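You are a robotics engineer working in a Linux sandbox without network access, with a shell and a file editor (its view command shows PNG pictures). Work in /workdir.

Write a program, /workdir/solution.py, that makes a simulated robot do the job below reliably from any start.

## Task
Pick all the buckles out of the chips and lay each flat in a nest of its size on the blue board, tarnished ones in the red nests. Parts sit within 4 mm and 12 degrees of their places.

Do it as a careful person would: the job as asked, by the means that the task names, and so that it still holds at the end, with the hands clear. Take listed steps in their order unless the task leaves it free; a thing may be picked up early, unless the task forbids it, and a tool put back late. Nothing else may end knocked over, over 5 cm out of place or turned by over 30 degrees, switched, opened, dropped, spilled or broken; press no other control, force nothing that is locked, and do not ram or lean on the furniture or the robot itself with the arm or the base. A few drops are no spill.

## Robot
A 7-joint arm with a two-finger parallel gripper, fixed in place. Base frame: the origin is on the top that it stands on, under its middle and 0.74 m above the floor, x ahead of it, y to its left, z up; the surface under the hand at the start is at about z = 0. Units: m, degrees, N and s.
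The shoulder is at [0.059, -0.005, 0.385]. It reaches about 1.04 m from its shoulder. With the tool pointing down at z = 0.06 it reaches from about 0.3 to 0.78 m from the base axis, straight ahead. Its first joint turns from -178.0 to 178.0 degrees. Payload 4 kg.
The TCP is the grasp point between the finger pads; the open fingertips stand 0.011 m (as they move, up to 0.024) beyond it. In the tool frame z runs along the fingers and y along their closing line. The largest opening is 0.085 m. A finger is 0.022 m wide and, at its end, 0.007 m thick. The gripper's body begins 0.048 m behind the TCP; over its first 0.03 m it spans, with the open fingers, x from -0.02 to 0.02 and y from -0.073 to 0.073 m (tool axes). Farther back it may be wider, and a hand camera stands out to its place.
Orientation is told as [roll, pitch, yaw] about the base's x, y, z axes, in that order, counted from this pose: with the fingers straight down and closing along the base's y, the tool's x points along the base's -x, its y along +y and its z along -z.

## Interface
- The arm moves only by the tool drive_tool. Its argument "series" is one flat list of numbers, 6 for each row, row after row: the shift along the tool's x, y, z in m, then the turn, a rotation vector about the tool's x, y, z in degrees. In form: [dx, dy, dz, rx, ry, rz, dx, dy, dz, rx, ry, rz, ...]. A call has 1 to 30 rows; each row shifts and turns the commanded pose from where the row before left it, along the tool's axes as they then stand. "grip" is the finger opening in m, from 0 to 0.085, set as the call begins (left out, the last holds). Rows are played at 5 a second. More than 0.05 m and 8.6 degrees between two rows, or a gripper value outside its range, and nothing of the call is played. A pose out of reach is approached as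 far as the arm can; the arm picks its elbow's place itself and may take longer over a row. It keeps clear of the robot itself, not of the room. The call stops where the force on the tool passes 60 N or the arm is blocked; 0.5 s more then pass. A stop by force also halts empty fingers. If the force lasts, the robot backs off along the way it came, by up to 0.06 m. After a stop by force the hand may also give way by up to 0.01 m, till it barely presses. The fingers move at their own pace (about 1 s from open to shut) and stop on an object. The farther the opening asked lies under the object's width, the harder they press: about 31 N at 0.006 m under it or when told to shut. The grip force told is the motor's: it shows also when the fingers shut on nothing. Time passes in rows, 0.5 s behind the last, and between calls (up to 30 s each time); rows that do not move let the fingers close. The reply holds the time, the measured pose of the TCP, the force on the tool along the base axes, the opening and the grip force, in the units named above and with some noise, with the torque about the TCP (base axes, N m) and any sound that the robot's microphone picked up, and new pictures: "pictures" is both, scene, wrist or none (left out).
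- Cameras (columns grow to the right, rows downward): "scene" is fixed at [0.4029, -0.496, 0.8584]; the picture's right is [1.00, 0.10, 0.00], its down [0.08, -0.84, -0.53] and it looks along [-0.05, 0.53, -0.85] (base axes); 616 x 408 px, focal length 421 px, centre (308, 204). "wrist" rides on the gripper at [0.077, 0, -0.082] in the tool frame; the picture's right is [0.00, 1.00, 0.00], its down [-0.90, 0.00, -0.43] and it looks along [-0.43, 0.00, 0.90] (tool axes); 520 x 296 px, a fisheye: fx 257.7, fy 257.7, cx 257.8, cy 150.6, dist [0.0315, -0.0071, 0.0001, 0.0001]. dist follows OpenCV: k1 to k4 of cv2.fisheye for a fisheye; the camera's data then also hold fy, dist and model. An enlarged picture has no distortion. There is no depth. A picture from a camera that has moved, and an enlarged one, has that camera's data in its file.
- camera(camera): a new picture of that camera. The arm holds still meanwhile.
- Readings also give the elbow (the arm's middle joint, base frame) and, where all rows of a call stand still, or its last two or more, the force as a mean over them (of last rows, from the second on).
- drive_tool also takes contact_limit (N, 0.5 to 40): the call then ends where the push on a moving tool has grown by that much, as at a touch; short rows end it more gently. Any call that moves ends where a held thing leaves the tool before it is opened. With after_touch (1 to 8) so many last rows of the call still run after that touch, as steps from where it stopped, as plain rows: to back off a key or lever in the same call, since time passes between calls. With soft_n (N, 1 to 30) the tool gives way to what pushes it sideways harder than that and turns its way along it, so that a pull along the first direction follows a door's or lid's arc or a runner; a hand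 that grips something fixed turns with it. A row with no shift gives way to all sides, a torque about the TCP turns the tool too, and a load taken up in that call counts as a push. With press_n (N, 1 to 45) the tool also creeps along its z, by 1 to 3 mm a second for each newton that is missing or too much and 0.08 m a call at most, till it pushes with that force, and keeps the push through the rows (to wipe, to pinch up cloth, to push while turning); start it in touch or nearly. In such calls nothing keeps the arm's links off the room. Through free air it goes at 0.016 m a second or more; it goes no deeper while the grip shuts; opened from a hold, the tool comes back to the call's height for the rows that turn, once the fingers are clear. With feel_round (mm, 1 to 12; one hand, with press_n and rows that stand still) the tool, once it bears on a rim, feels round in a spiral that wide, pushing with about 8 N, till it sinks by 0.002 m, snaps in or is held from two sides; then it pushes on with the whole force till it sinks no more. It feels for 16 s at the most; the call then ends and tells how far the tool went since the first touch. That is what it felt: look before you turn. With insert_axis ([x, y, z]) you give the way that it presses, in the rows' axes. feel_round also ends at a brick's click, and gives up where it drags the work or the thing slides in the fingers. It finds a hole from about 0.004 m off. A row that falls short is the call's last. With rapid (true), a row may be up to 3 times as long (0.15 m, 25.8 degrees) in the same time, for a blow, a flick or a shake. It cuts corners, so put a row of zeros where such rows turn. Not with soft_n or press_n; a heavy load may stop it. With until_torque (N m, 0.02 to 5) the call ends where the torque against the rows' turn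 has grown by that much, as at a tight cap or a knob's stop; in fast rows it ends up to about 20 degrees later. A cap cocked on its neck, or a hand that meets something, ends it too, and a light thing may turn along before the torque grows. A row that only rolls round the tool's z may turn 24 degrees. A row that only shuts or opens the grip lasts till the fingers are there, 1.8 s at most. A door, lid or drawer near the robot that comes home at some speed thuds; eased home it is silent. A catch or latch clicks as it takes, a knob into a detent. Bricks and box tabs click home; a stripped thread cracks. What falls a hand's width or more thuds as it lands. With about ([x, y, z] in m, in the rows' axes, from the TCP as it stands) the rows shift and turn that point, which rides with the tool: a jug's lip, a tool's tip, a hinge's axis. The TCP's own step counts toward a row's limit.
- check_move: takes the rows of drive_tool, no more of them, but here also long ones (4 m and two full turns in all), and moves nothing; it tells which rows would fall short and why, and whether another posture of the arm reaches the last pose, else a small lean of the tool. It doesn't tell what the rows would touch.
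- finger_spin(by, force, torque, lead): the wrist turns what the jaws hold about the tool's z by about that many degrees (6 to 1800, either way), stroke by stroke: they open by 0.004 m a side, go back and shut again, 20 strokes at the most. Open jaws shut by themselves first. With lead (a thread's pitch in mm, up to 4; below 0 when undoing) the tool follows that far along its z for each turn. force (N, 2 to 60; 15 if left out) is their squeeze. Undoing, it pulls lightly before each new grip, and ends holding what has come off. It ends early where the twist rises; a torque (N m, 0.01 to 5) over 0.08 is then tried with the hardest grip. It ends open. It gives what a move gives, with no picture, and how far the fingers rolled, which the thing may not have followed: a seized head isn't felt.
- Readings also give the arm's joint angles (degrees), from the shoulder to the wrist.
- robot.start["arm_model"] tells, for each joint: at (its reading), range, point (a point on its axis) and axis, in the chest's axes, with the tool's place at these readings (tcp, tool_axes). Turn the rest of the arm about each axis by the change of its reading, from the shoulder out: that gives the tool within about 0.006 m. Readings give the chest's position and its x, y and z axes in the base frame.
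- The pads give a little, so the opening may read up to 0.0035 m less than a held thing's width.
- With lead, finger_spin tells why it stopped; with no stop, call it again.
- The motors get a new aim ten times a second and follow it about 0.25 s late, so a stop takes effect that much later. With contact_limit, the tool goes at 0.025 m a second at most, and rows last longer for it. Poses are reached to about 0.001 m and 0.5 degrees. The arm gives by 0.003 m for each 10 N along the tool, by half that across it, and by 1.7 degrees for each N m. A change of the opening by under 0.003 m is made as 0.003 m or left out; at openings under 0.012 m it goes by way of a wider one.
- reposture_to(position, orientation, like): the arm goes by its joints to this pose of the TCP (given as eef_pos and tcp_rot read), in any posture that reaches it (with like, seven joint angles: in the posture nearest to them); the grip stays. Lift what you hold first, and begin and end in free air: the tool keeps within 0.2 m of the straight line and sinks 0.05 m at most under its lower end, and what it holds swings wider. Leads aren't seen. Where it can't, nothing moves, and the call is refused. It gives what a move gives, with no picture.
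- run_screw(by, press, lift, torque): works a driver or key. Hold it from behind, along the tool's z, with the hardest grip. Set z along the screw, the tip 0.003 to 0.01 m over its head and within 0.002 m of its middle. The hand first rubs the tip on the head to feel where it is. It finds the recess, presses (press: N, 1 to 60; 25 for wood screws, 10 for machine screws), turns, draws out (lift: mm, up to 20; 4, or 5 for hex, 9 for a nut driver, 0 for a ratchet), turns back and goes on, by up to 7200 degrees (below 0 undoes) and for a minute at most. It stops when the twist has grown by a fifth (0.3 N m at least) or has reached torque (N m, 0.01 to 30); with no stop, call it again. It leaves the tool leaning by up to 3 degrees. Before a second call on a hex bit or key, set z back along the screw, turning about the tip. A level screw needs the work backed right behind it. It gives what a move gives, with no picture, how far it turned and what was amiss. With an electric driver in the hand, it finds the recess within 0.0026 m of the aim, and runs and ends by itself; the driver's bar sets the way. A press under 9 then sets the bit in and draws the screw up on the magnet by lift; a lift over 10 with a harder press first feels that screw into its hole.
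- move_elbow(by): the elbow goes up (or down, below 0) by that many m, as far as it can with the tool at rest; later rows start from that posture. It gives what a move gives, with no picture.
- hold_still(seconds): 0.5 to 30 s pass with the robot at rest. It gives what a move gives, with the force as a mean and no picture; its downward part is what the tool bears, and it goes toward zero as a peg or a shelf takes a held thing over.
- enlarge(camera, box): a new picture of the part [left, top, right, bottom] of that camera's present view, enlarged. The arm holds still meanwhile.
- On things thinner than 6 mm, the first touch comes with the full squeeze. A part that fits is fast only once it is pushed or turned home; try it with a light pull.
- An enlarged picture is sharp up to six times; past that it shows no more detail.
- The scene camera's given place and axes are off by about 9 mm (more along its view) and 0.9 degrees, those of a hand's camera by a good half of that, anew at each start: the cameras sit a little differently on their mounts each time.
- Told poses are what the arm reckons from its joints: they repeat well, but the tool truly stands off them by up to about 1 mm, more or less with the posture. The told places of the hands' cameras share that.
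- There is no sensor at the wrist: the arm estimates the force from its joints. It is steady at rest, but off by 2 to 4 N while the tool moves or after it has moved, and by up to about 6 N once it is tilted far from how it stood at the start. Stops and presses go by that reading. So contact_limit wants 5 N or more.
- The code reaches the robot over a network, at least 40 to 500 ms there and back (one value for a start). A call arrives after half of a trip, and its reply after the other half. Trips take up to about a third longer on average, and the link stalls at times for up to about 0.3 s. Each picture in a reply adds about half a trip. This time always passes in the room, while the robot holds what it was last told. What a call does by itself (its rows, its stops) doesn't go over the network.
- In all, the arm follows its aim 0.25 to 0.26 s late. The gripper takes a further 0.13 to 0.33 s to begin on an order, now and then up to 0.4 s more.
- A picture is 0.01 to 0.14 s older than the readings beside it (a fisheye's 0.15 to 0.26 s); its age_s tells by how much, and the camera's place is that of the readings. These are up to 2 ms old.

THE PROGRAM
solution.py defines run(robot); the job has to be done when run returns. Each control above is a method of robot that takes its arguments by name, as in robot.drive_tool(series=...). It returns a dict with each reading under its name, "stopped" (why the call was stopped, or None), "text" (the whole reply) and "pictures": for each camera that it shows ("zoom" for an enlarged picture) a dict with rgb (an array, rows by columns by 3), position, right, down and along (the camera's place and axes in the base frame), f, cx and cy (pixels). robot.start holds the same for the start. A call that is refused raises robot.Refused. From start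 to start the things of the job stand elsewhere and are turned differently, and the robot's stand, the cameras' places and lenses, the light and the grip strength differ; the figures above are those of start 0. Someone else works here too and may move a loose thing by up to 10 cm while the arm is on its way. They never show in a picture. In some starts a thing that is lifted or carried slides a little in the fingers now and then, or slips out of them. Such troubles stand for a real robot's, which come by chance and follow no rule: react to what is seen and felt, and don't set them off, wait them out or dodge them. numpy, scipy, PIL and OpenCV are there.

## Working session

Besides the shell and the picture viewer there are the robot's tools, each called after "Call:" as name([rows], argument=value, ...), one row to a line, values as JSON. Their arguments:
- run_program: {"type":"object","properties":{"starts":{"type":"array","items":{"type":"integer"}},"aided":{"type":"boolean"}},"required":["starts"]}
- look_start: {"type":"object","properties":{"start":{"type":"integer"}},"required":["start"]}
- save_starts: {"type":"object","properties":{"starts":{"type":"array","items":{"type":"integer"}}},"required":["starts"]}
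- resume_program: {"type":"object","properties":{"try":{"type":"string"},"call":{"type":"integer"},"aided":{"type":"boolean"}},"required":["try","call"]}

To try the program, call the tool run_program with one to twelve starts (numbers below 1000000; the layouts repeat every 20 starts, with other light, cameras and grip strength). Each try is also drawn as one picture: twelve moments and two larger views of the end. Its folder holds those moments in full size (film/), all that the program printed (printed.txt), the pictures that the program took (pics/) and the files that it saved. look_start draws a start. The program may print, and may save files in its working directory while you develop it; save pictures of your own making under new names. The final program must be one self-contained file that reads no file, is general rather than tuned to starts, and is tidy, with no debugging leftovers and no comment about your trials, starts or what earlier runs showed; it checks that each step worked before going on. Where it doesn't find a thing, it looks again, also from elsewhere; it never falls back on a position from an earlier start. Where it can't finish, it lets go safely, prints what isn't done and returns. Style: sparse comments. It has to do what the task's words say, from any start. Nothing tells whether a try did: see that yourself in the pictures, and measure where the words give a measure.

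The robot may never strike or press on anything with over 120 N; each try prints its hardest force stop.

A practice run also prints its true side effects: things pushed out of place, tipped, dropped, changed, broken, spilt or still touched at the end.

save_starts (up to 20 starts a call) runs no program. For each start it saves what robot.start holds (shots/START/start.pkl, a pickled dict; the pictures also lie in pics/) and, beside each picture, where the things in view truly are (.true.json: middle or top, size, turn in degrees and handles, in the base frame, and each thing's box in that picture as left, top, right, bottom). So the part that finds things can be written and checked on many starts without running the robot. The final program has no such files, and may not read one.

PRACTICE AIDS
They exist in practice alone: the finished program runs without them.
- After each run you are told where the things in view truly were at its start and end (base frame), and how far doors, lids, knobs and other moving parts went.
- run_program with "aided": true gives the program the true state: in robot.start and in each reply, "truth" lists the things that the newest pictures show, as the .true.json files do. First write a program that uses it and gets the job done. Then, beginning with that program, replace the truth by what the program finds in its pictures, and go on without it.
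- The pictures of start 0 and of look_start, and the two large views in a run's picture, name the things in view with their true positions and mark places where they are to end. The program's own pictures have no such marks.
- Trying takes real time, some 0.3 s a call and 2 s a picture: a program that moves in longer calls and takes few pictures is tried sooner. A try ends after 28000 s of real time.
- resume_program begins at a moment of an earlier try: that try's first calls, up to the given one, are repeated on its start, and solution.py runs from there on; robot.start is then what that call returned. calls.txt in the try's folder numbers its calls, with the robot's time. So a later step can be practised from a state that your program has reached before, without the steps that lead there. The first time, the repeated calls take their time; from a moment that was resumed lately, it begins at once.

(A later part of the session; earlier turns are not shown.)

```bash
cd /workdir && ls && wc -l src/*.py && cat build.py && cat src/a_geometry.py src/b_robot.py
```

```text
ba0.py
build.py
cal.pkl
core.py
data.py
fitboard.py
fitbuckle.py
head.py
lib.py
pics
runs
shots
solution.py
src
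start0
t1.py
t10.py
t11.py
t2.py
t3.py
t4.py
t5.py
t6.py
t7.py
t8.py
t9.py
truemount.pkl
v
x_collect.py
  135 src/a_geometry.py
  100 src/b_robot.py
  165 src/c_view.py
  217 src/d_kit.py
  172 src/e_buckle.py
  159 src/f_arm.py
  948 total
import sys, glob, re
DEV = '''
import time as _time
_LOG = []
def note(*a):
    if not _LOG: _LOG.extend([open('log.txt', 'w'), _time.time()])
    _LOG[0].write('%4d ' % (_time.time() - _LOG[1]) + ' '.join(str(x) for x in a) + '\\n'); _LOG[0].flush()
np.set_printoptions(suppress=True, linewidth=200, legacy='1.25')
'''
parts = sorted(glob.glob('/workdir/src/[a-y]_*.py'))
text = ''.join(open(p).read() for p in parts)
mode = sys.argv[1] if len(sys.argv) > 1 else 'dev'
if mode == 'final':
    open('/workdir/solution.py', 'w').write(''.join(l for l in text.splitlines(True) if '# DEV' not in l))
else:
    open('/workdir/core.py', 'w').write(text + '\n\ndef note(*a): print(*a)\nnp.set_printoptions(suppress=True, linewidth=200, legacy="1.25")\n')
    if mode != 'core':
        open('/workdir/solution.py', 'w').write(text + DEV + (open(mode).read() if mode != 'dev' else ''))
"""Picks the buckles out of the chips and lays each in a nest of its size on the blue board."""
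import itertools

import cv2
import numpy as np
from scipy import fft
from scipy.optimize import least_squares
from scipy.spatial.transform import Rotation

MM = 0.001
UP = np.array([0.0, 0.0, 1.0])
DOWN = np.diag([-1.0, 1.0, -1.0])


# ---------------------------------------------------------------- geometry

def turn(vector):
    return cv2.Rodrigues(np.asarray(vector, float))[0]


def turn_vector(R):
    return Rotation.from_matrix(R).as_rotvec()


def about(axis, degrees):
    return turn(np.eye(3)['xyz'.index(axis)] * np.radians(degrees))


def unit(v):
    return v / (np.linalg.norm(v, axis=-1, keepdims=True) + 1e-12)


def bearing(v):
    return np.degrees(np.arctan2(v[1], v[0]))


def wrap(degrees):
    return (degrees + 180) % 360 - 180


def apart(a, b):
    return np.hypot(a[0] - b[0], a[1] - b[1])


def swing(a, b):
    """The rotation vector of the shortest turn from direction a to direction b."""
    axis = np.cross(a, b)
    return unit(axis) * np.arctan2(np.linalg.norm(axis), a @ b)


def aimed(heading, lean=0.0):
    """Tool axes with the camera looking along the heading and the wrist leaning that way."""
    return about('z', heading) @ DOWN @ about('y', lean)


class Pose:
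    def __init__(self, p=(0, 0, 0), R=np.eye(3)):
        self.p, self.R = np.array(p, float), R

    def __matmul__(self, other):
        return Pose(self(other.p), self.R @ other.R)

    def __call__(self, points):
        return np.asarray(points) @ self.R.T + self.p

    def local(self, points):
        return (np.asarray(points) - self.p) @ self.R

    def inverse(self):
        return Pose(-self.p @ self.R, self.R.T)

    def shifted(self, by):
        return Pose(self.p + by, self.R)

    def at_height(self, z):
        return Pose((self.p[0], self.p[1], z), self.R)

    def nudged(self, by):
        return self @ Pose(by[:3], turn(by[3:6]))

    @property
    def yaw(self):
        return bearing((turn(swing(self.R[:, 2], UP)) @ self.R)[:, 0])

    @property
    def tilt(self):
        return np.degrees(np.arccos(np.clip(self.R[2, 2], -1, 1)))


def box(xs, ys, zs):
    return np.sort([xs, ys, zs], axis=1).T


def box_gap(points, corners):
    d = np.maximum(corners[0] - points, points - corners[1])
    return np.linalg.norm(np.maximum(d, 0), axis=-1) + np.minimum(d.max(-1), 0)


def box_points(corners, step):
    axes = [np.linspace(a, b, 2 + int((b - a) / step)) for a, b in corners.T]
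    grid = np.stack(np.meshgrid(*axes), -1).reshape(-1, 3)
    return grid[box_gap(grid, corners) > -1e-9]


def hidden(eye, points, boxes):
    """Which of the points lie behind one of the boxes."""
    slope = 1 / (eye - points + 1e-12)
    result = np.zeros(len(points), bool)
    for low, high in boxes:
        a, b = (low + 0.15 * MM - points) * slope, (high - 0.15 * MM - points) * slope
        enter, leave = np.minimum(a, b).max(1), np.maximum(a, b).min(1)
        result |= (leave > enter) & (leave > 0) & (enter < 1)
    return result


def rounded(half_width, y0, y1, r0, r1, step):
    """Points round a rounded rectangle, with their outward normals."""
    corners = [(half_width - r1, y1 - r1, r1), (r1 - half_width, y1 - r1, r1),
               (r0 - half_width, y0 + r0, r0), (half_width - r0, y0 + r0, r0)]
    points, normals = [], []
    for i, (x, y, r) in enumerate(corners):
        count = max(1, round(r * np.pi / 2 / step))
        for angle in (i + (np.arange(count) + 0.5) / count) * np.pi / 2:
            normals.append(np.array([np.cos(angle), np.sin(angle)]))
            points.append((x, y) + r * normals[-1])
        normal = np.array([np.cos((i + 1) * np.pi / 2), np.sin((i + 1) * np.pi / 2)])
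        x2, y2, r2 = corners[(i + 1) % 4]
        a, b = (x, y) + r * normal, (x2, y2) + r2 * normal
        count = round(np.linalg.norm(b - a) / step)
        for share in (np.arange(count) + 0.5) / max(count, 1):
            normals.append(normal)
            points.append(a + share * (b - a))
    return np.array(points), np.array(normals)


# ---------------------------------------------------------------- the robot's own shape

SHOULDER = np.array([0.06, 0.0, 0.385])
UPPER_ARM, FOREARM, WRIST_TO_TCP = 0.421, 0.314, 0.31
BASE_PLATE = box((-0.08, 0.12), (-0.13, 0.22), (0.0685, 0.10))
BASE_POSTS = [((0.0, 0.0), 0.115, 0.07), ((0.06, 0.0), 0.06, 0.45), ((-0.06, 0.17), 0.05, 1.2)]
CAMERA = Pose((0.0768, 0.0, -0.0814), about('y', -25.5) @ about('z', 90))
WIDE_OPEN = 0.085
PAD = 0.011


def fingertip(opening):
    """How far the fingertips stand beyond the TCP."""
    return 0.011 + 0.05715 * (np.sqrt(1 - (opening / 0.1143 - 0.0924) ** 2) - 0.759)


def hand_boxes(opening):
    tip, inner, links = fingertip(opening), opening / 2, 0.052 + opening / 4
    boxes = [box((-PAD, PAD), (s * inner, s * (inner + 0.0075)), (tip - 0.038, tip)) for s in (-1, 1)]
    boxes += [box((-0.0135, 0.0135), (s * inner, s * (inner + 0.02)), (-0.04, tip - 0.036)) for s in (-1, 1)]
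    return boxes + [box((-0.0175, 0.0175), (-links, links), (-0.057, -0.036)),
                    box((-0.0195, 0.0195), (-links, links), (-0.10, -0.057)),
                    box((-0.035, 0.035), (-0.035, 0.035), (-0.16, -0.10)),
                    box((0.058, 0.096), (-0.016, 0.016), (-0.10, -0.066)),
                    box((0.03, 0.08), (-0.05, 0.05), (-0.165, -0.14)),
                    box((-0.052, -0.033), (-0.017, 0.017), (-0.117, -0.08))]


class Hand:
    """The hand and wrist as points with radii, in the tool frame."""
    shapes = {}

    def __init__(self, opening):
        boxes = hand_boxes(opening)
        self.fingers = np.vstack([box_points(b, 0.004) for b in boxes[:2]])
        body = np.vstack([box_points(b, 0.008) for b in boxes[2:]])
        wrist = [(0, 0, z) for z in np.arange(-0.19, -0.33, -0.02)]
        self.body = np.vstack([body, wrist])
        self.radii = np.r_[np.zeros(len(body)), np.full(len(wrist), 0.05)]

    @classmethod
    def at(cls, opening):
        key = round(opening / MM)
        if key not in cls.shapes:
            cls.shapes[key] = cls(key * MM)
        return cls.shapes[key]


def wrist_of(tool):
    return tool.p - WRIST_TO_TCP * tool.R[:, 2]


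def within_reach(tool):
    arm = wrist_of(tool) - SHOULDER
    span = np.linalg.norm(arm)
    if not 0.256 < span < 0.715 or np.hypot(*arm[:2]) < 0.17:
        return False
    along = (UPPER_ARM ** 2 - FOREARM ** 2 + span ** 2) / (2 * span)
    elbow = unit(arm) * along + unit(UP - unit(arm) * unit(arm)[2]) * np.sqrt(UPPER_ARM ** 2 - along ** 2)
    return unit(arm - elbow) @ tool.R[:, 2] > np.cos(np.radians(108))


def base_gap(points):
    gap = box_gap(points, BASE_PLATE)
    for centre, radius, top in BASE_POSTS:
        beside = np.linalg.norm(points[:, :2] - centre, axis=1) - radius
        gap = np.minimum(gap, np.maximum(beside, points[:, 2] - top))
    return gap


def lean_and_heading(R):
    lean = swing(-UP, R[:, 2])
    return lean, bearing(-(turn(-lean) @ R)[:, 0])


def azimuth(tool):
    return bearing(wrist_of(tool) - SHOULDER)


def winding(tool):
    """The hand's heading against the arm's; the last joint ends where it passes 0 or 360."""
    return (lean_and_heading(tool.R)[1] - azimuth(tool)) % 360


def between(a, b, step, degrees, twist=None):
    """Evenly spaced poses from a to b, the heading changing by twist on the way."""
    (lean_a, heading_a), (lean_b, heading_b) = lean_and_heading(a.R), lean_and_heading(b.R)
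    if twist is None:
        twist = wrap(heading_b - heading_a)
    angle = np.hypot(twist, np.degrees(np.linalg.norm(lean_b - lean_a))) * 1.05
    count = max(1, int(np.ceil(max(np.linalg.norm(b.p - a.p) / step, angle / degrees))))
    return [Pose(a.p + s * (b.p - a.p), turn(lean_a + s * (lean_b - lean_a)) @ aimed(heading_a + s * twist))
            for s in np.arange(1, count + 1) / count]


def rows_along(start, path):
    steps = [a.inverse() @ b for a, b in zip([start] + path, path)]
    return [[float(x) for x in np.r_[s.p, np.degrees(turn_vector(s.R))]] for s in steps]
```

```bash
cd /workdir && cat src/c_view.py src/d_kit.py
```

```text
# ---------------------------------------------------------------- pictures

class View:
    """A picture with its camera; mount is the correction of the camera's told pose."""

    def __init__(self, picture, tool=None, opening=WIDE_OPEN, mount=np.zeros(6)):
        axes = np.array([picture['right'], picture['down'], picture['along']], float).T
        u, _, vt = np.linalg.svd(axes)
        self.told = Pose(picture['position'], u @ vt)
        self.rgb = np.ascontiguousarray(picture['rgb'])
        self.f, self.centre = picture['f'], np.array([picture['cx'], picture['cy']])
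        self.dist = picture['dist'] if picture.get('model') == 'fisheye' else None
        self.size = np.array(self.rgb.shape[1::-1])
        self.tool, self.opening, self.mount = tool, opening, mount
        self.cache = {}

    @property
    def pose(self):
        return self.told.nudged(self.mount)

    def project(self, points, pose=None):
        q = (pose or self.pose).local(points)
        if self.dist is None:
            return self.centre + self.f * q[..., :2] / np.maximum(q[..., 2:], 1e-4)
        r = np.linalg.norm(q[..., :2], axis=-1, keepdims=True) + 1e-12
        angle = np.arctan2(r, q[..., 2:])
        bent = angle * np.polyval([*self.dist[::-1], 1], angle ** 2)
        return self.centre + self.f * q[..., :2] * bent / r

    def inside(self, pixels, margin=2):
        return ((pixels > margin) & (pixels < self.size - 1 - margin)).all(-1)

    def shows(self, points):
        """Which points are in the picture and not behind the hand or the base plate."""
        eye = self.pose.p
        seen = self.inside(self.project(points)) & ~hidden(eye, points, [BASE_PLATE])
        if self.tool is not None:
            grown = [b + [[-MM], [MM]] for b in hand_boxes(self.opening)[:6]]
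            seen &= ~hidden(self.tool.local(eye), self.tool.local(points), grown)
        return seen

    def sample(self, image, pixels):
        pixels = np.asarray(pixels, np.float32)
        if pixels.size == 0:
            return np.zeros(pixels.shape[:-1] + image.shape[2:])
        if pixels.ndim == 2:
            return self.sample(image, pixels[None])[0]
        return cv2.remap(image, pixels[..., 0], pixels[..., 1], cv2.INTER_LINEAR, borderMode=cv2.BORDER_REPLICATE)

    def colour(self, name):
        if 'blue' not in self.cache:
            smooth = cv2.GaussianBlur(self.rgb.astype(np.float32) / 255, (0, 0), 0.8)
            hue, saturation, value = cv2.split(cv2.cvtColor(smooth, cv2.COLOR_RGB2HSV))
            for key, middle, spread, least in COLOURS:
                mask = (np.abs(wrap(hue - middle)) < spread) & (saturation > least) & (value > 0.07)
                self.cache[key] = mask.astype(np.float32)
            self.cache['chip'] = np.maximum(self.cache['pink'], self.cache['teal'])
            self.cache['board'] = np.maximum(self.cache['blue'], self.cache['red'])
            self.cache['redness'] = np.log((smooth[..., 0] + 0.1) / (smooth[..., 1] + 0.1))
        return self.cache[name]

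    @property
    def gradients(self):
        """The structure tensor of the logarithmic colours."""
        if 'gradients' not in self.cache:
            image = cv2.GaussianBlur(np.log(self.rgb.astype(np.float32) + 20), (0, 0), 0.9)
            gy, gx = np.gradient(image, axis=(0, 1))
            self.cache['gradients'] = np.dstack([(gx * gx).mean(2), (gx * gy).mean(2), (gy * gy).mean(2)])
        return self.cache['gradients']

    def edge_strength(self, pixels, normals):
        xx, xy, yy = np.moveaxis(self.sample(self.gradients, pixels), -1, 0)
        nx, ny = normals[..., 0], normals[..., 1]
        across = np.maximum(xx * nx * nx + 2 * xy * nx * ny + yy * ny * ny, 0)
        return np.maximum(np.sqrt(across) - np.sqrt(np.maximum(xx + yy - across, 0)), 0)

    def outline(self, points, tangents, pose=None):
        pixels = self.project(points, pose)
        along = unit(self.project(points + 1e-4 * tangents, pose) - pixels)
        return pixels, along[:, ::-1] * (1, -1)


COLOURS = [('blue', 225, 22, 0.25), ('red', 5, 17, 0.45), ('pink', 348, 17, 0.36), ('teal', 168, 24, 0.40),
           ('brown', 29, 13, 0.27)]


def fit_edges(model, start, spread, reaches, contrast):
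    """Moves the parameters until the model's edges lie on the pictures' edges.

    model(x) gives (view, camera pose, points, tangents) for each picture; spread is how far
    each parameter is expected to be from start, and reaches how many metres to search."""
    x = np.array(start, float)
    spread = np.asarray(spread, float)
    for reach in reaches:
        now = model(x)
        tried = [model(x + d) for d in np.diag(spread * 1e-3)]
        slopes, offsets, likelihoods, widths = [], [], [], []
        for i, (view, camera, points, tangents) in enumerate(now):
            if len(points) == 0:
                continue
            pixels, normals = view.outline(points, tangents, camera)
            width = max(0.7, reach * view.f / np.linalg.norm(points.mean(0) - camera.p) / 2)
            steps = np.linspace(-2.5 * width, 2.5 * width, 41)
            profile = view.edge_strength(pixels[:, None] + steps[:, None] * normals[:, None], normals[:, None])
            profile = cv2.GaussianBlur(profile.astype(np.float32), (5, 1), 0.25 / (steps[1] - steps[0]) + 0.3)
            before, middle, after = profile[:, :-2], profile[:, 1:-1], profile[:, 2:]
            peak = (middle > before) & (middle >= after) & view.inside(pixels)[:, None]
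            shift = np.clip((after - before) / (4 * middle - 2 * before - 2 * after + 1e-9), -0.5, 0.5)
            offsets.append(steps[1:-1] + shift * (steps[1] - steps[0]))
            likelihoods.append(peak * middle ** 2 / (middle ** 2 + contrast ** 2) * (1 + np.minimum(middle / contrast, 4)) / 3)
            slopes.append(np.stack([((view.project(t[i][2], t[i][1]) - pixels) * normals).sum(1) for t in tried], 1) * 1e3)
            widths.append(np.full(len(points), width))
        if not slopes:
            break
        J, offset, likelihood = np.vstack(slopes), np.vstack(offsets), np.vstack(likelihoods)
        width, step = np.concatenate(widths), np.zeros(len(x))
        for _ in range(4):
            weight = likelihood * np.exp(-0.5 * ((offset - (J @ step)[:, None]) / width[:, None]) ** 2)
            weight /= (weight.sum(1, keepdims=True) + 0.15) * (2 * width[:, None]) ** 2
            normal = J.T @ (J * weight.sum(1, keepdims=True)) + np.eye(len(x))
            step = np.linalg.solve(normal, J.T @ (weight * offset).sum(1) - (x - start) / spread)
        x += step * spread
    return x


def edge_support(view, points, tangents, contrast):
    """For each point, from 0 to 1, how clearly an edge of its direction runs through it."""
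    pixels, normals = view.outline(points, tangents)
    strength = view.edge_strength(pixels, normals)
    return strength ** 2 / (strength ** 2 + contrast ** 2)


def floor_grid(centre, half, step, z):
    xs = np.arange(-half, half + step / 2, step)
    x, y = np.meshgrid(xs + centre[0], xs + centre[1])
    return np.dstack([x, y, np.full_like(x, z)])


def colour_map(views, name, grid):
    """On a grid of places, the share of the pictures that show that colour there, and where any shows them."""
    total, count = np.zeros(grid.shape[:2], np.float32), np.zeros(grid.shape[:2], np.float32)
    for view in views:
        seen = view.shows(grid.reshape(-1, 3)).reshape(grid.shape[:2])
        total += seen * view.sample(view.colour(name), view.project(grid))
        count += seen
    return total / np.maximum(count, 1), count > 0


def best_placement(grid, maps, pattern, half):
    """The level pose at which pattern(x, y), one weight for each map, agrees best with the maps."""
    step = grid[0, 1, 0] - grid[0, 0, 0]
    cells = int(half / step)
    patch = floor_grid((0, 0), cells * step, step, 0)
    stack = cv2.copyMakeBorder(np.dstack(maps).astype(np.float32), *[cells] * 4, cv2.BORDER_CONSTANT)
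    best = (-np.inf, None)
    for yaw in range(0, 360, 3):
        local = patch @ about('z', yaw)
        template = np.dstack(pattern(local[..., 0], local[..., 1])).astype(np.float32)
        _, score, _, (column, row) = cv2.minMaxLoc(cv2.matchTemplate(stack, template, cv2.TM_CCORR))
        score /= np.maximum(template, 0).sum()
        if score > best[0]:
            best = (score, Pose(grid[row, column] * (1, 1, 0), about('z', yaw)))
    return best


# ---------------------------------------------------------------- board and tray

SIZES = {'small': np.array([28.0, 33.0, 4.0]) * MM, 'medium': np.array([35.0, 41.3, 5.0]) * MM,
         'large': np.array([45.0, 53.1, 6.0]) * MM}
BOARD_HALF = np.array([0.1495, 0.129])
BOARD_TOP, SEAT, WALL_TOP = 0.0114, 0.0163, 0.0242
NEST_PITCH = 0.0722
NEST_ROWS = [('small', -0.09395), ('small', -0.04197), ('medium', 0.01615), ('large', 0.0865)]
TRAY_HALF, TRAY_RIM, TRAY_FLOOR = np.array([0.1825, 0.139]), 0.036, 0.002
SHEET_BEHIND_BOARD, SHEET_SLOPE = 0.168, 0.385


class Nest:
    def __init__(self, size, x, y, red):
        self.size, self.red = size, red
        self.place = np.array([x, y, 0.0])
        self.filled = False
        width, length, _ = SIZES[size] / 2
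        outer, end, gap, pad = width + 4.37 * MM, length + 4.45 * MM, 0.55 * length, width - 3.25 * MM
        self.half = np.array([outer, end])
        top, stub, wall, bevel = 2.15 * MM, 3.76 * MM, 3.47 * MM, WALL_TOP - 3.3 * MM
        self.boxes = [box((-pad, pad), (-length, length), (0, SEAT))]
        lines = []
        for s in (-1, 1):
            self.boxes += [box((-outer, outer), (s * end, s * (end - top)), (0, WALL_TOP)),
                           box((-outer, outer), (s * end, s * (end - wall)), (0, bevel))]
            for y, z, half in ((end, WALL_TOP, outer), (end - top, WALL_TOP, pad), (end, BOARD_TOP, outer),
                               (end - wall, SEAT, pad)):
                lines.append(((-0.9 * half, s * y, z), (0.9 * half, s * y, z), 8))
            lines.append(((s * pad, -gap, SEAT), (s * pad, gap, SEAT), 8))
            for t in (-1, 1):
                self.boxes += [box((t * outer, t * (outer - top)), (s * gap, s * end), (0, WALL_TOP)),
                               box((t * outer, t * (outer - stub)), (s * gap, s * end), (0, bevel))]
                for x, z in ((outer, WALL_TOP), (outer - top, WALL_TOP), (outer - stub, BOARD_TOP), (outer, BOARD_TOP)):
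                    lines.append(((t * x, s * (gap + MM), z), (t * x, s * (end - 4.5 * MM), z), 4))
                lines.append(((t * (outer - 0.6 * MM), s * gap, WALL_TOP), (t * (outer - 1.4 * MM), s * gap, WALL_TOP), 2))
        self.boxes = [b + self.place for b in self.boxes]
        self.points = np.vstack([np.linspace(a, b, n) for a, b, n in lines]) + self.place
        self.tangents = np.vstack([[unit(np.subtract(b, a))] * n for a, b, n in lines])


class Board:
    """The board's x runs along its rows of nests, its y from the small nests to the large."""

    def __init__(self, pose):
        self.pose = pose
        self.nests = [Nest(size, (column - 1.5) * NEST_PITCH, y, row == 0 and column >= 2)
                      for row, (size, y) in enumerate(NEST_ROWS) for column in range(4)]

    @classmethod
    def find(cls, views):
        grid = floor_grid((0.2, 0), 0.7, 0.005, SEAT)
        blue, seen = colour_map(views, 'blue', grid)
        red = colour_map(views, 'red', grid)[0]
        red_nests = [n for n in cls(Pose()).nests if n.red]

        def pattern(x, y):
            beyond = np.maximum(abs(x) - BOARD_HALF[0], abs(y) - BOARD_HALF[1])
            nests = sum((abs(x - n.place[0]) < n.half[0]) & (abs(y - n.place[1]) < n.half[1]) for n in red_nests)
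            return (beyond < 0) * (1.0 - nests) - 2.0 * ((beyond > 0) & (beyond < 0.02)), 8.0 * nests

        score, pose = best_placement(grid, [(blue - 0.3) * seen / 0.7, red], pattern, 0.23)
        note('board', round(score, 2), pose.p.round(3), round(pose.yaw))  # DEV
        return cls(pose) if score > 0.3 else None

    def edges(self, view, nests, pose=None):
        """The points and tangents of those nests that the picture shows, in the board's frame."""
        pose = pose or self.pose
        eye, points, tangents = pose.local(view.pose.p), [], []
        for nest in nests:
            near = [n for n in self.nests if apart(n.place, nest.place) < 0.071]
            seen = ~hidden(eye, nest.points, [b for n in near for b in n.boxes])
            points.append(nest.points[seen])
            tangents.append(nest.tangents[seen])
        points, tangents = np.vstack(points), np.vstack(tangents)
        plain = cv2.erode(view.colour('board'), np.ones((5, 5)))
        seen = view.shows(pose(points)) & (view.sample(plain, view.project(pose(points))) > 0.9)
        return points[seen], tangents[seen]

    def align(self, view, nests, reach):
        """The shift along the board that lays these nests best on the picture's edges, or None."""
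        points, tangents = self.edges(view, nests)
        if len(points) < 40:
            return None
        shifts = floor_grid((0, 0), reach, max(reach / 35, 0.25 * MM), 0).reshape(-1, 3)
        _, normals = view.outline(self.pose(points), tangents @ self.pose.R.T)
        strength = view.edge_strength(view.project(self.pose(points + shifts[:, None])), normals)
        return shifts[(strength ** 2 / (strength ** 2 + BOARD_CONTRAST ** 2)).mean(1).argmax()]

    def refine(self, view, nests, pose, spread, reaches):
        points, tangents = self.edges(view, nests, pose)
        camera = view.pose

        def model(x):
            moved = pose.nudged(x)
            return [(view, camera, moved(points), tangents @ moved.R.T)]

        return pose.nudged(fit_edges(model, np.zeros(6), spread, reaches, BOARD_CONTRAST))

    def sighting(self, view, reach):
        """Points of the board and where the picture shows them, or None."""
        shifts = [(nest.place + SEAT * UP, self.align(view, [nest], reach)) for nest in self.nests]
        shifts = [(place, shift) for place, shift in shifts if shift is not None]
        if len(shifts) < 4:
            return None
        places, shifts = map(np.array, zip(*shifts))
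        pixels = view.project(self.pose(places + shifts))
        spread = np.array([0.02, 0.02, 0.01, 0.01, 0.01, 0.04])
        fit = least_squares(lambda x: np.r_[(view.project(self.pose.nudged(x)(places)) - pixels).ravel(), x / spread],
                            np.r_[np.median(shifts, axis=0), 0, 0, 0], x_scale=spread, loss='soft_l1')
        pose = self.refine(view, self.nests, self.pose.nudged(fit.x), spread, np.array([1.5, 1, 1, 0.7, 0.7]) * MM)
        points, tangents = self.edges(view, self.nests, pose)
        support = edge_support(view, pose(points), tangents @ pose.R.T, BOARD_CONTRAST).mean()
        note('  board view', len(places), len(points), support.round(2), pose.p.round(4), round(pose.yaw, 2), round(pose.tilt, 2))  # DEV
        return (view, points[::5], view.project(pose(points[::5]))) if support > 0.45 else None

    def calibrate(self, views, mount):
        """Fits the board's pose and the camera's mount to pictures from several sides."""
        for reach in (0.024, 0.005):
            sightings = [s for s in (self.sighting(view, reach) for view in views) if s]
            if len(sightings) < 3:
                return False

            def misses(x):
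                pose = self.pose.nudged([x[6], x[7], 0, 0, 0, x[8]])
                return [(view.project(pose(points), view.told.nudged(x)) - pixels) / view.f
                        * np.linalg.norm(pose(points.mean(0)) - view.told.p) for view, points, pixels in sightings]

            def residuals(x):
                return np.concatenate([np.r_[m.mean(0) / (0.5 * MM), (m - m.mean(0)).ravel() / (0.1 * MM * len(m) ** 0.5)]
                                       for m in misses(x)] + [x[:3] / 0.004, x[3:6] / 0.006])

            x = least_squares(residuals, np.r_[mount, 0, 0, 0], x_scale=0.01).x
            worst = max(np.linalg.norm(m, axis=1).mean() for m in misses(x))
            note('calibrated', (x[:3] / MM).round(2), np.degrees(x[3:6]).round(2), 'miss', [(np.linalg.norm(m, axis=1).mean() / MM).round(2) for m in misses(x)])  # DEV
            mount[:] = x[:6]
            self.pose = self.pose.nudged([x[6], x[7], 0, 0, 0, x[8]])
        note('board at', self.pose.p.round(4), round(self.pose.yaw, 2))  # DEV
        return worst < 1.5 * MM


BOARD_CONTRAST = 0.02


class Tray:
    """The tray's x runs along its length, its y away from the robot."""

    def __init__(self, pose):
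        self.pose = pose if pose.R[:, 1] @ pose.p > 0 else pose @ Pose(R=about('z', 180))

    @classmethod
    def find(cls, views):
        grid = floor_grid((0.3, 0), 0.65, 0.004, 0.01)
        speckle, count = 0, 0
        for view in views:
            redness, seen = colour_map([view], 'redness', grid)
            ripple = redness - cv2.GaussianBlur(redness, (0, 0), 2)
            seen = cv2.erode(seen.astype(np.uint8), np.ones((5, 5)))
            speckle += np.minimum(cv2.GaussianBlur(abs(ripple), (0, 0), 2) / 0.06, 1) * seen
            count += seen

        def pattern(x, y):
            beyond = np.maximum(abs(x) - TRAY_HALF[0], abs(y) - TRAY_HALF[1])
            return [1.0 * (beyond < -0.01) - 1.0 * ((beyond > 0) & (beyond < 0.03))]

        score, pose = best_placement(grid, [(speckle - 0.3 * count) / np.maximum(count, 1) / 0.7], pattern, 0.28)
        note('tray', round(score, 2), pose.p.round(3), round(pose.yaw))  # DEV
        return cls(pose) if score > 0.3 else None

    def align(self, views, steps):
        """Moves the pose to where the grey rim meets the green table in the pictures."""
        points, normals = rounded(TRAY_HALF[0], -TRAY_HALF[1], TRAY_HALF[1], 0.012, 0.012, 0.01)
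        points, normals = np.c_[points, np.full(len(points), TRAY_RIM)], np.c_[normals, np.zeros(len(points))]
        seen = [view.shows(self.pose(points)) for view in views]

        def contrast(pose, step):
            sides = pose(np.stack([points - step * normals, points + step * normals]))
            colours = [view.sample(view.colour('redness'), view.project(sides)) for view in views]
            return sum(np.clip(inner - outer, -0.2, 0.2)[s].sum() for (inner, outer), s in zip(colours, seen))

        for step in steps:
            tries = [self.pose.nudged(np.array([x, y, 0, 0, 0, 4 * yaw]) * step)
                     for x, y, yaw in itertools.product(range(-3, 4), range(-3, 4), range(-2, 3))]
            self.pose = max(tries, key=lambda pose: contrast(pose, step))
        note('tray aligned', self.pose.p.round(4), round(self.pose.yaw, 1))  # DEV

    def holds(self, point, margin=0.0):
        return (np.abs(self.pose.local(point)[..., :2]) < TRAY_HALF - margin).all(-1)


class Room:
    """What is known of the things that the hand has to keep clear of."""

    def __init__(self):
        self.board = self.tray = None

    def gap(self, points):
        gap = np.minimum(base_gap(points), points[:, 2])
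        if self.tray:
            local = self.tray.pose.local(points)
            beyond = (np.abs(local[:, :2]) - TRAY_HALF).max(1)
            gap = np.minimum(gap, np.maximum(np.abs(beyond + 0.004) - 0.004, points[:, 2] - TRAY_RIM))
        if self.board:
            local = self.board.pose.local(points)
            sheet = (SHEET_BEHIND_BOARD + SHEET_SLOPE * local[:, 2] - local[:, 1]) * 0.93
            gap = np.minimum.reduce([gap, box_gap(local, box((-0.14, 0.14), (-0.12, 0.12), (0, WALL_TOP))),
                                     np.maximum(sheet, local[:, 2] - 0.31), 0.34 - local[:, 1], local[:, 0] + 0.3])
        return gap

    def body_gap(self, tool, opening):
        hand = Hand.at(opening)
        return (self.gap(tool(hand.body)) - hand.radii).min()

    def clearance(self, tool, opening):
        return min(self.body_gap(tool, opening), self.gap(tool(Hand.at(opening).fingers)).min())
```

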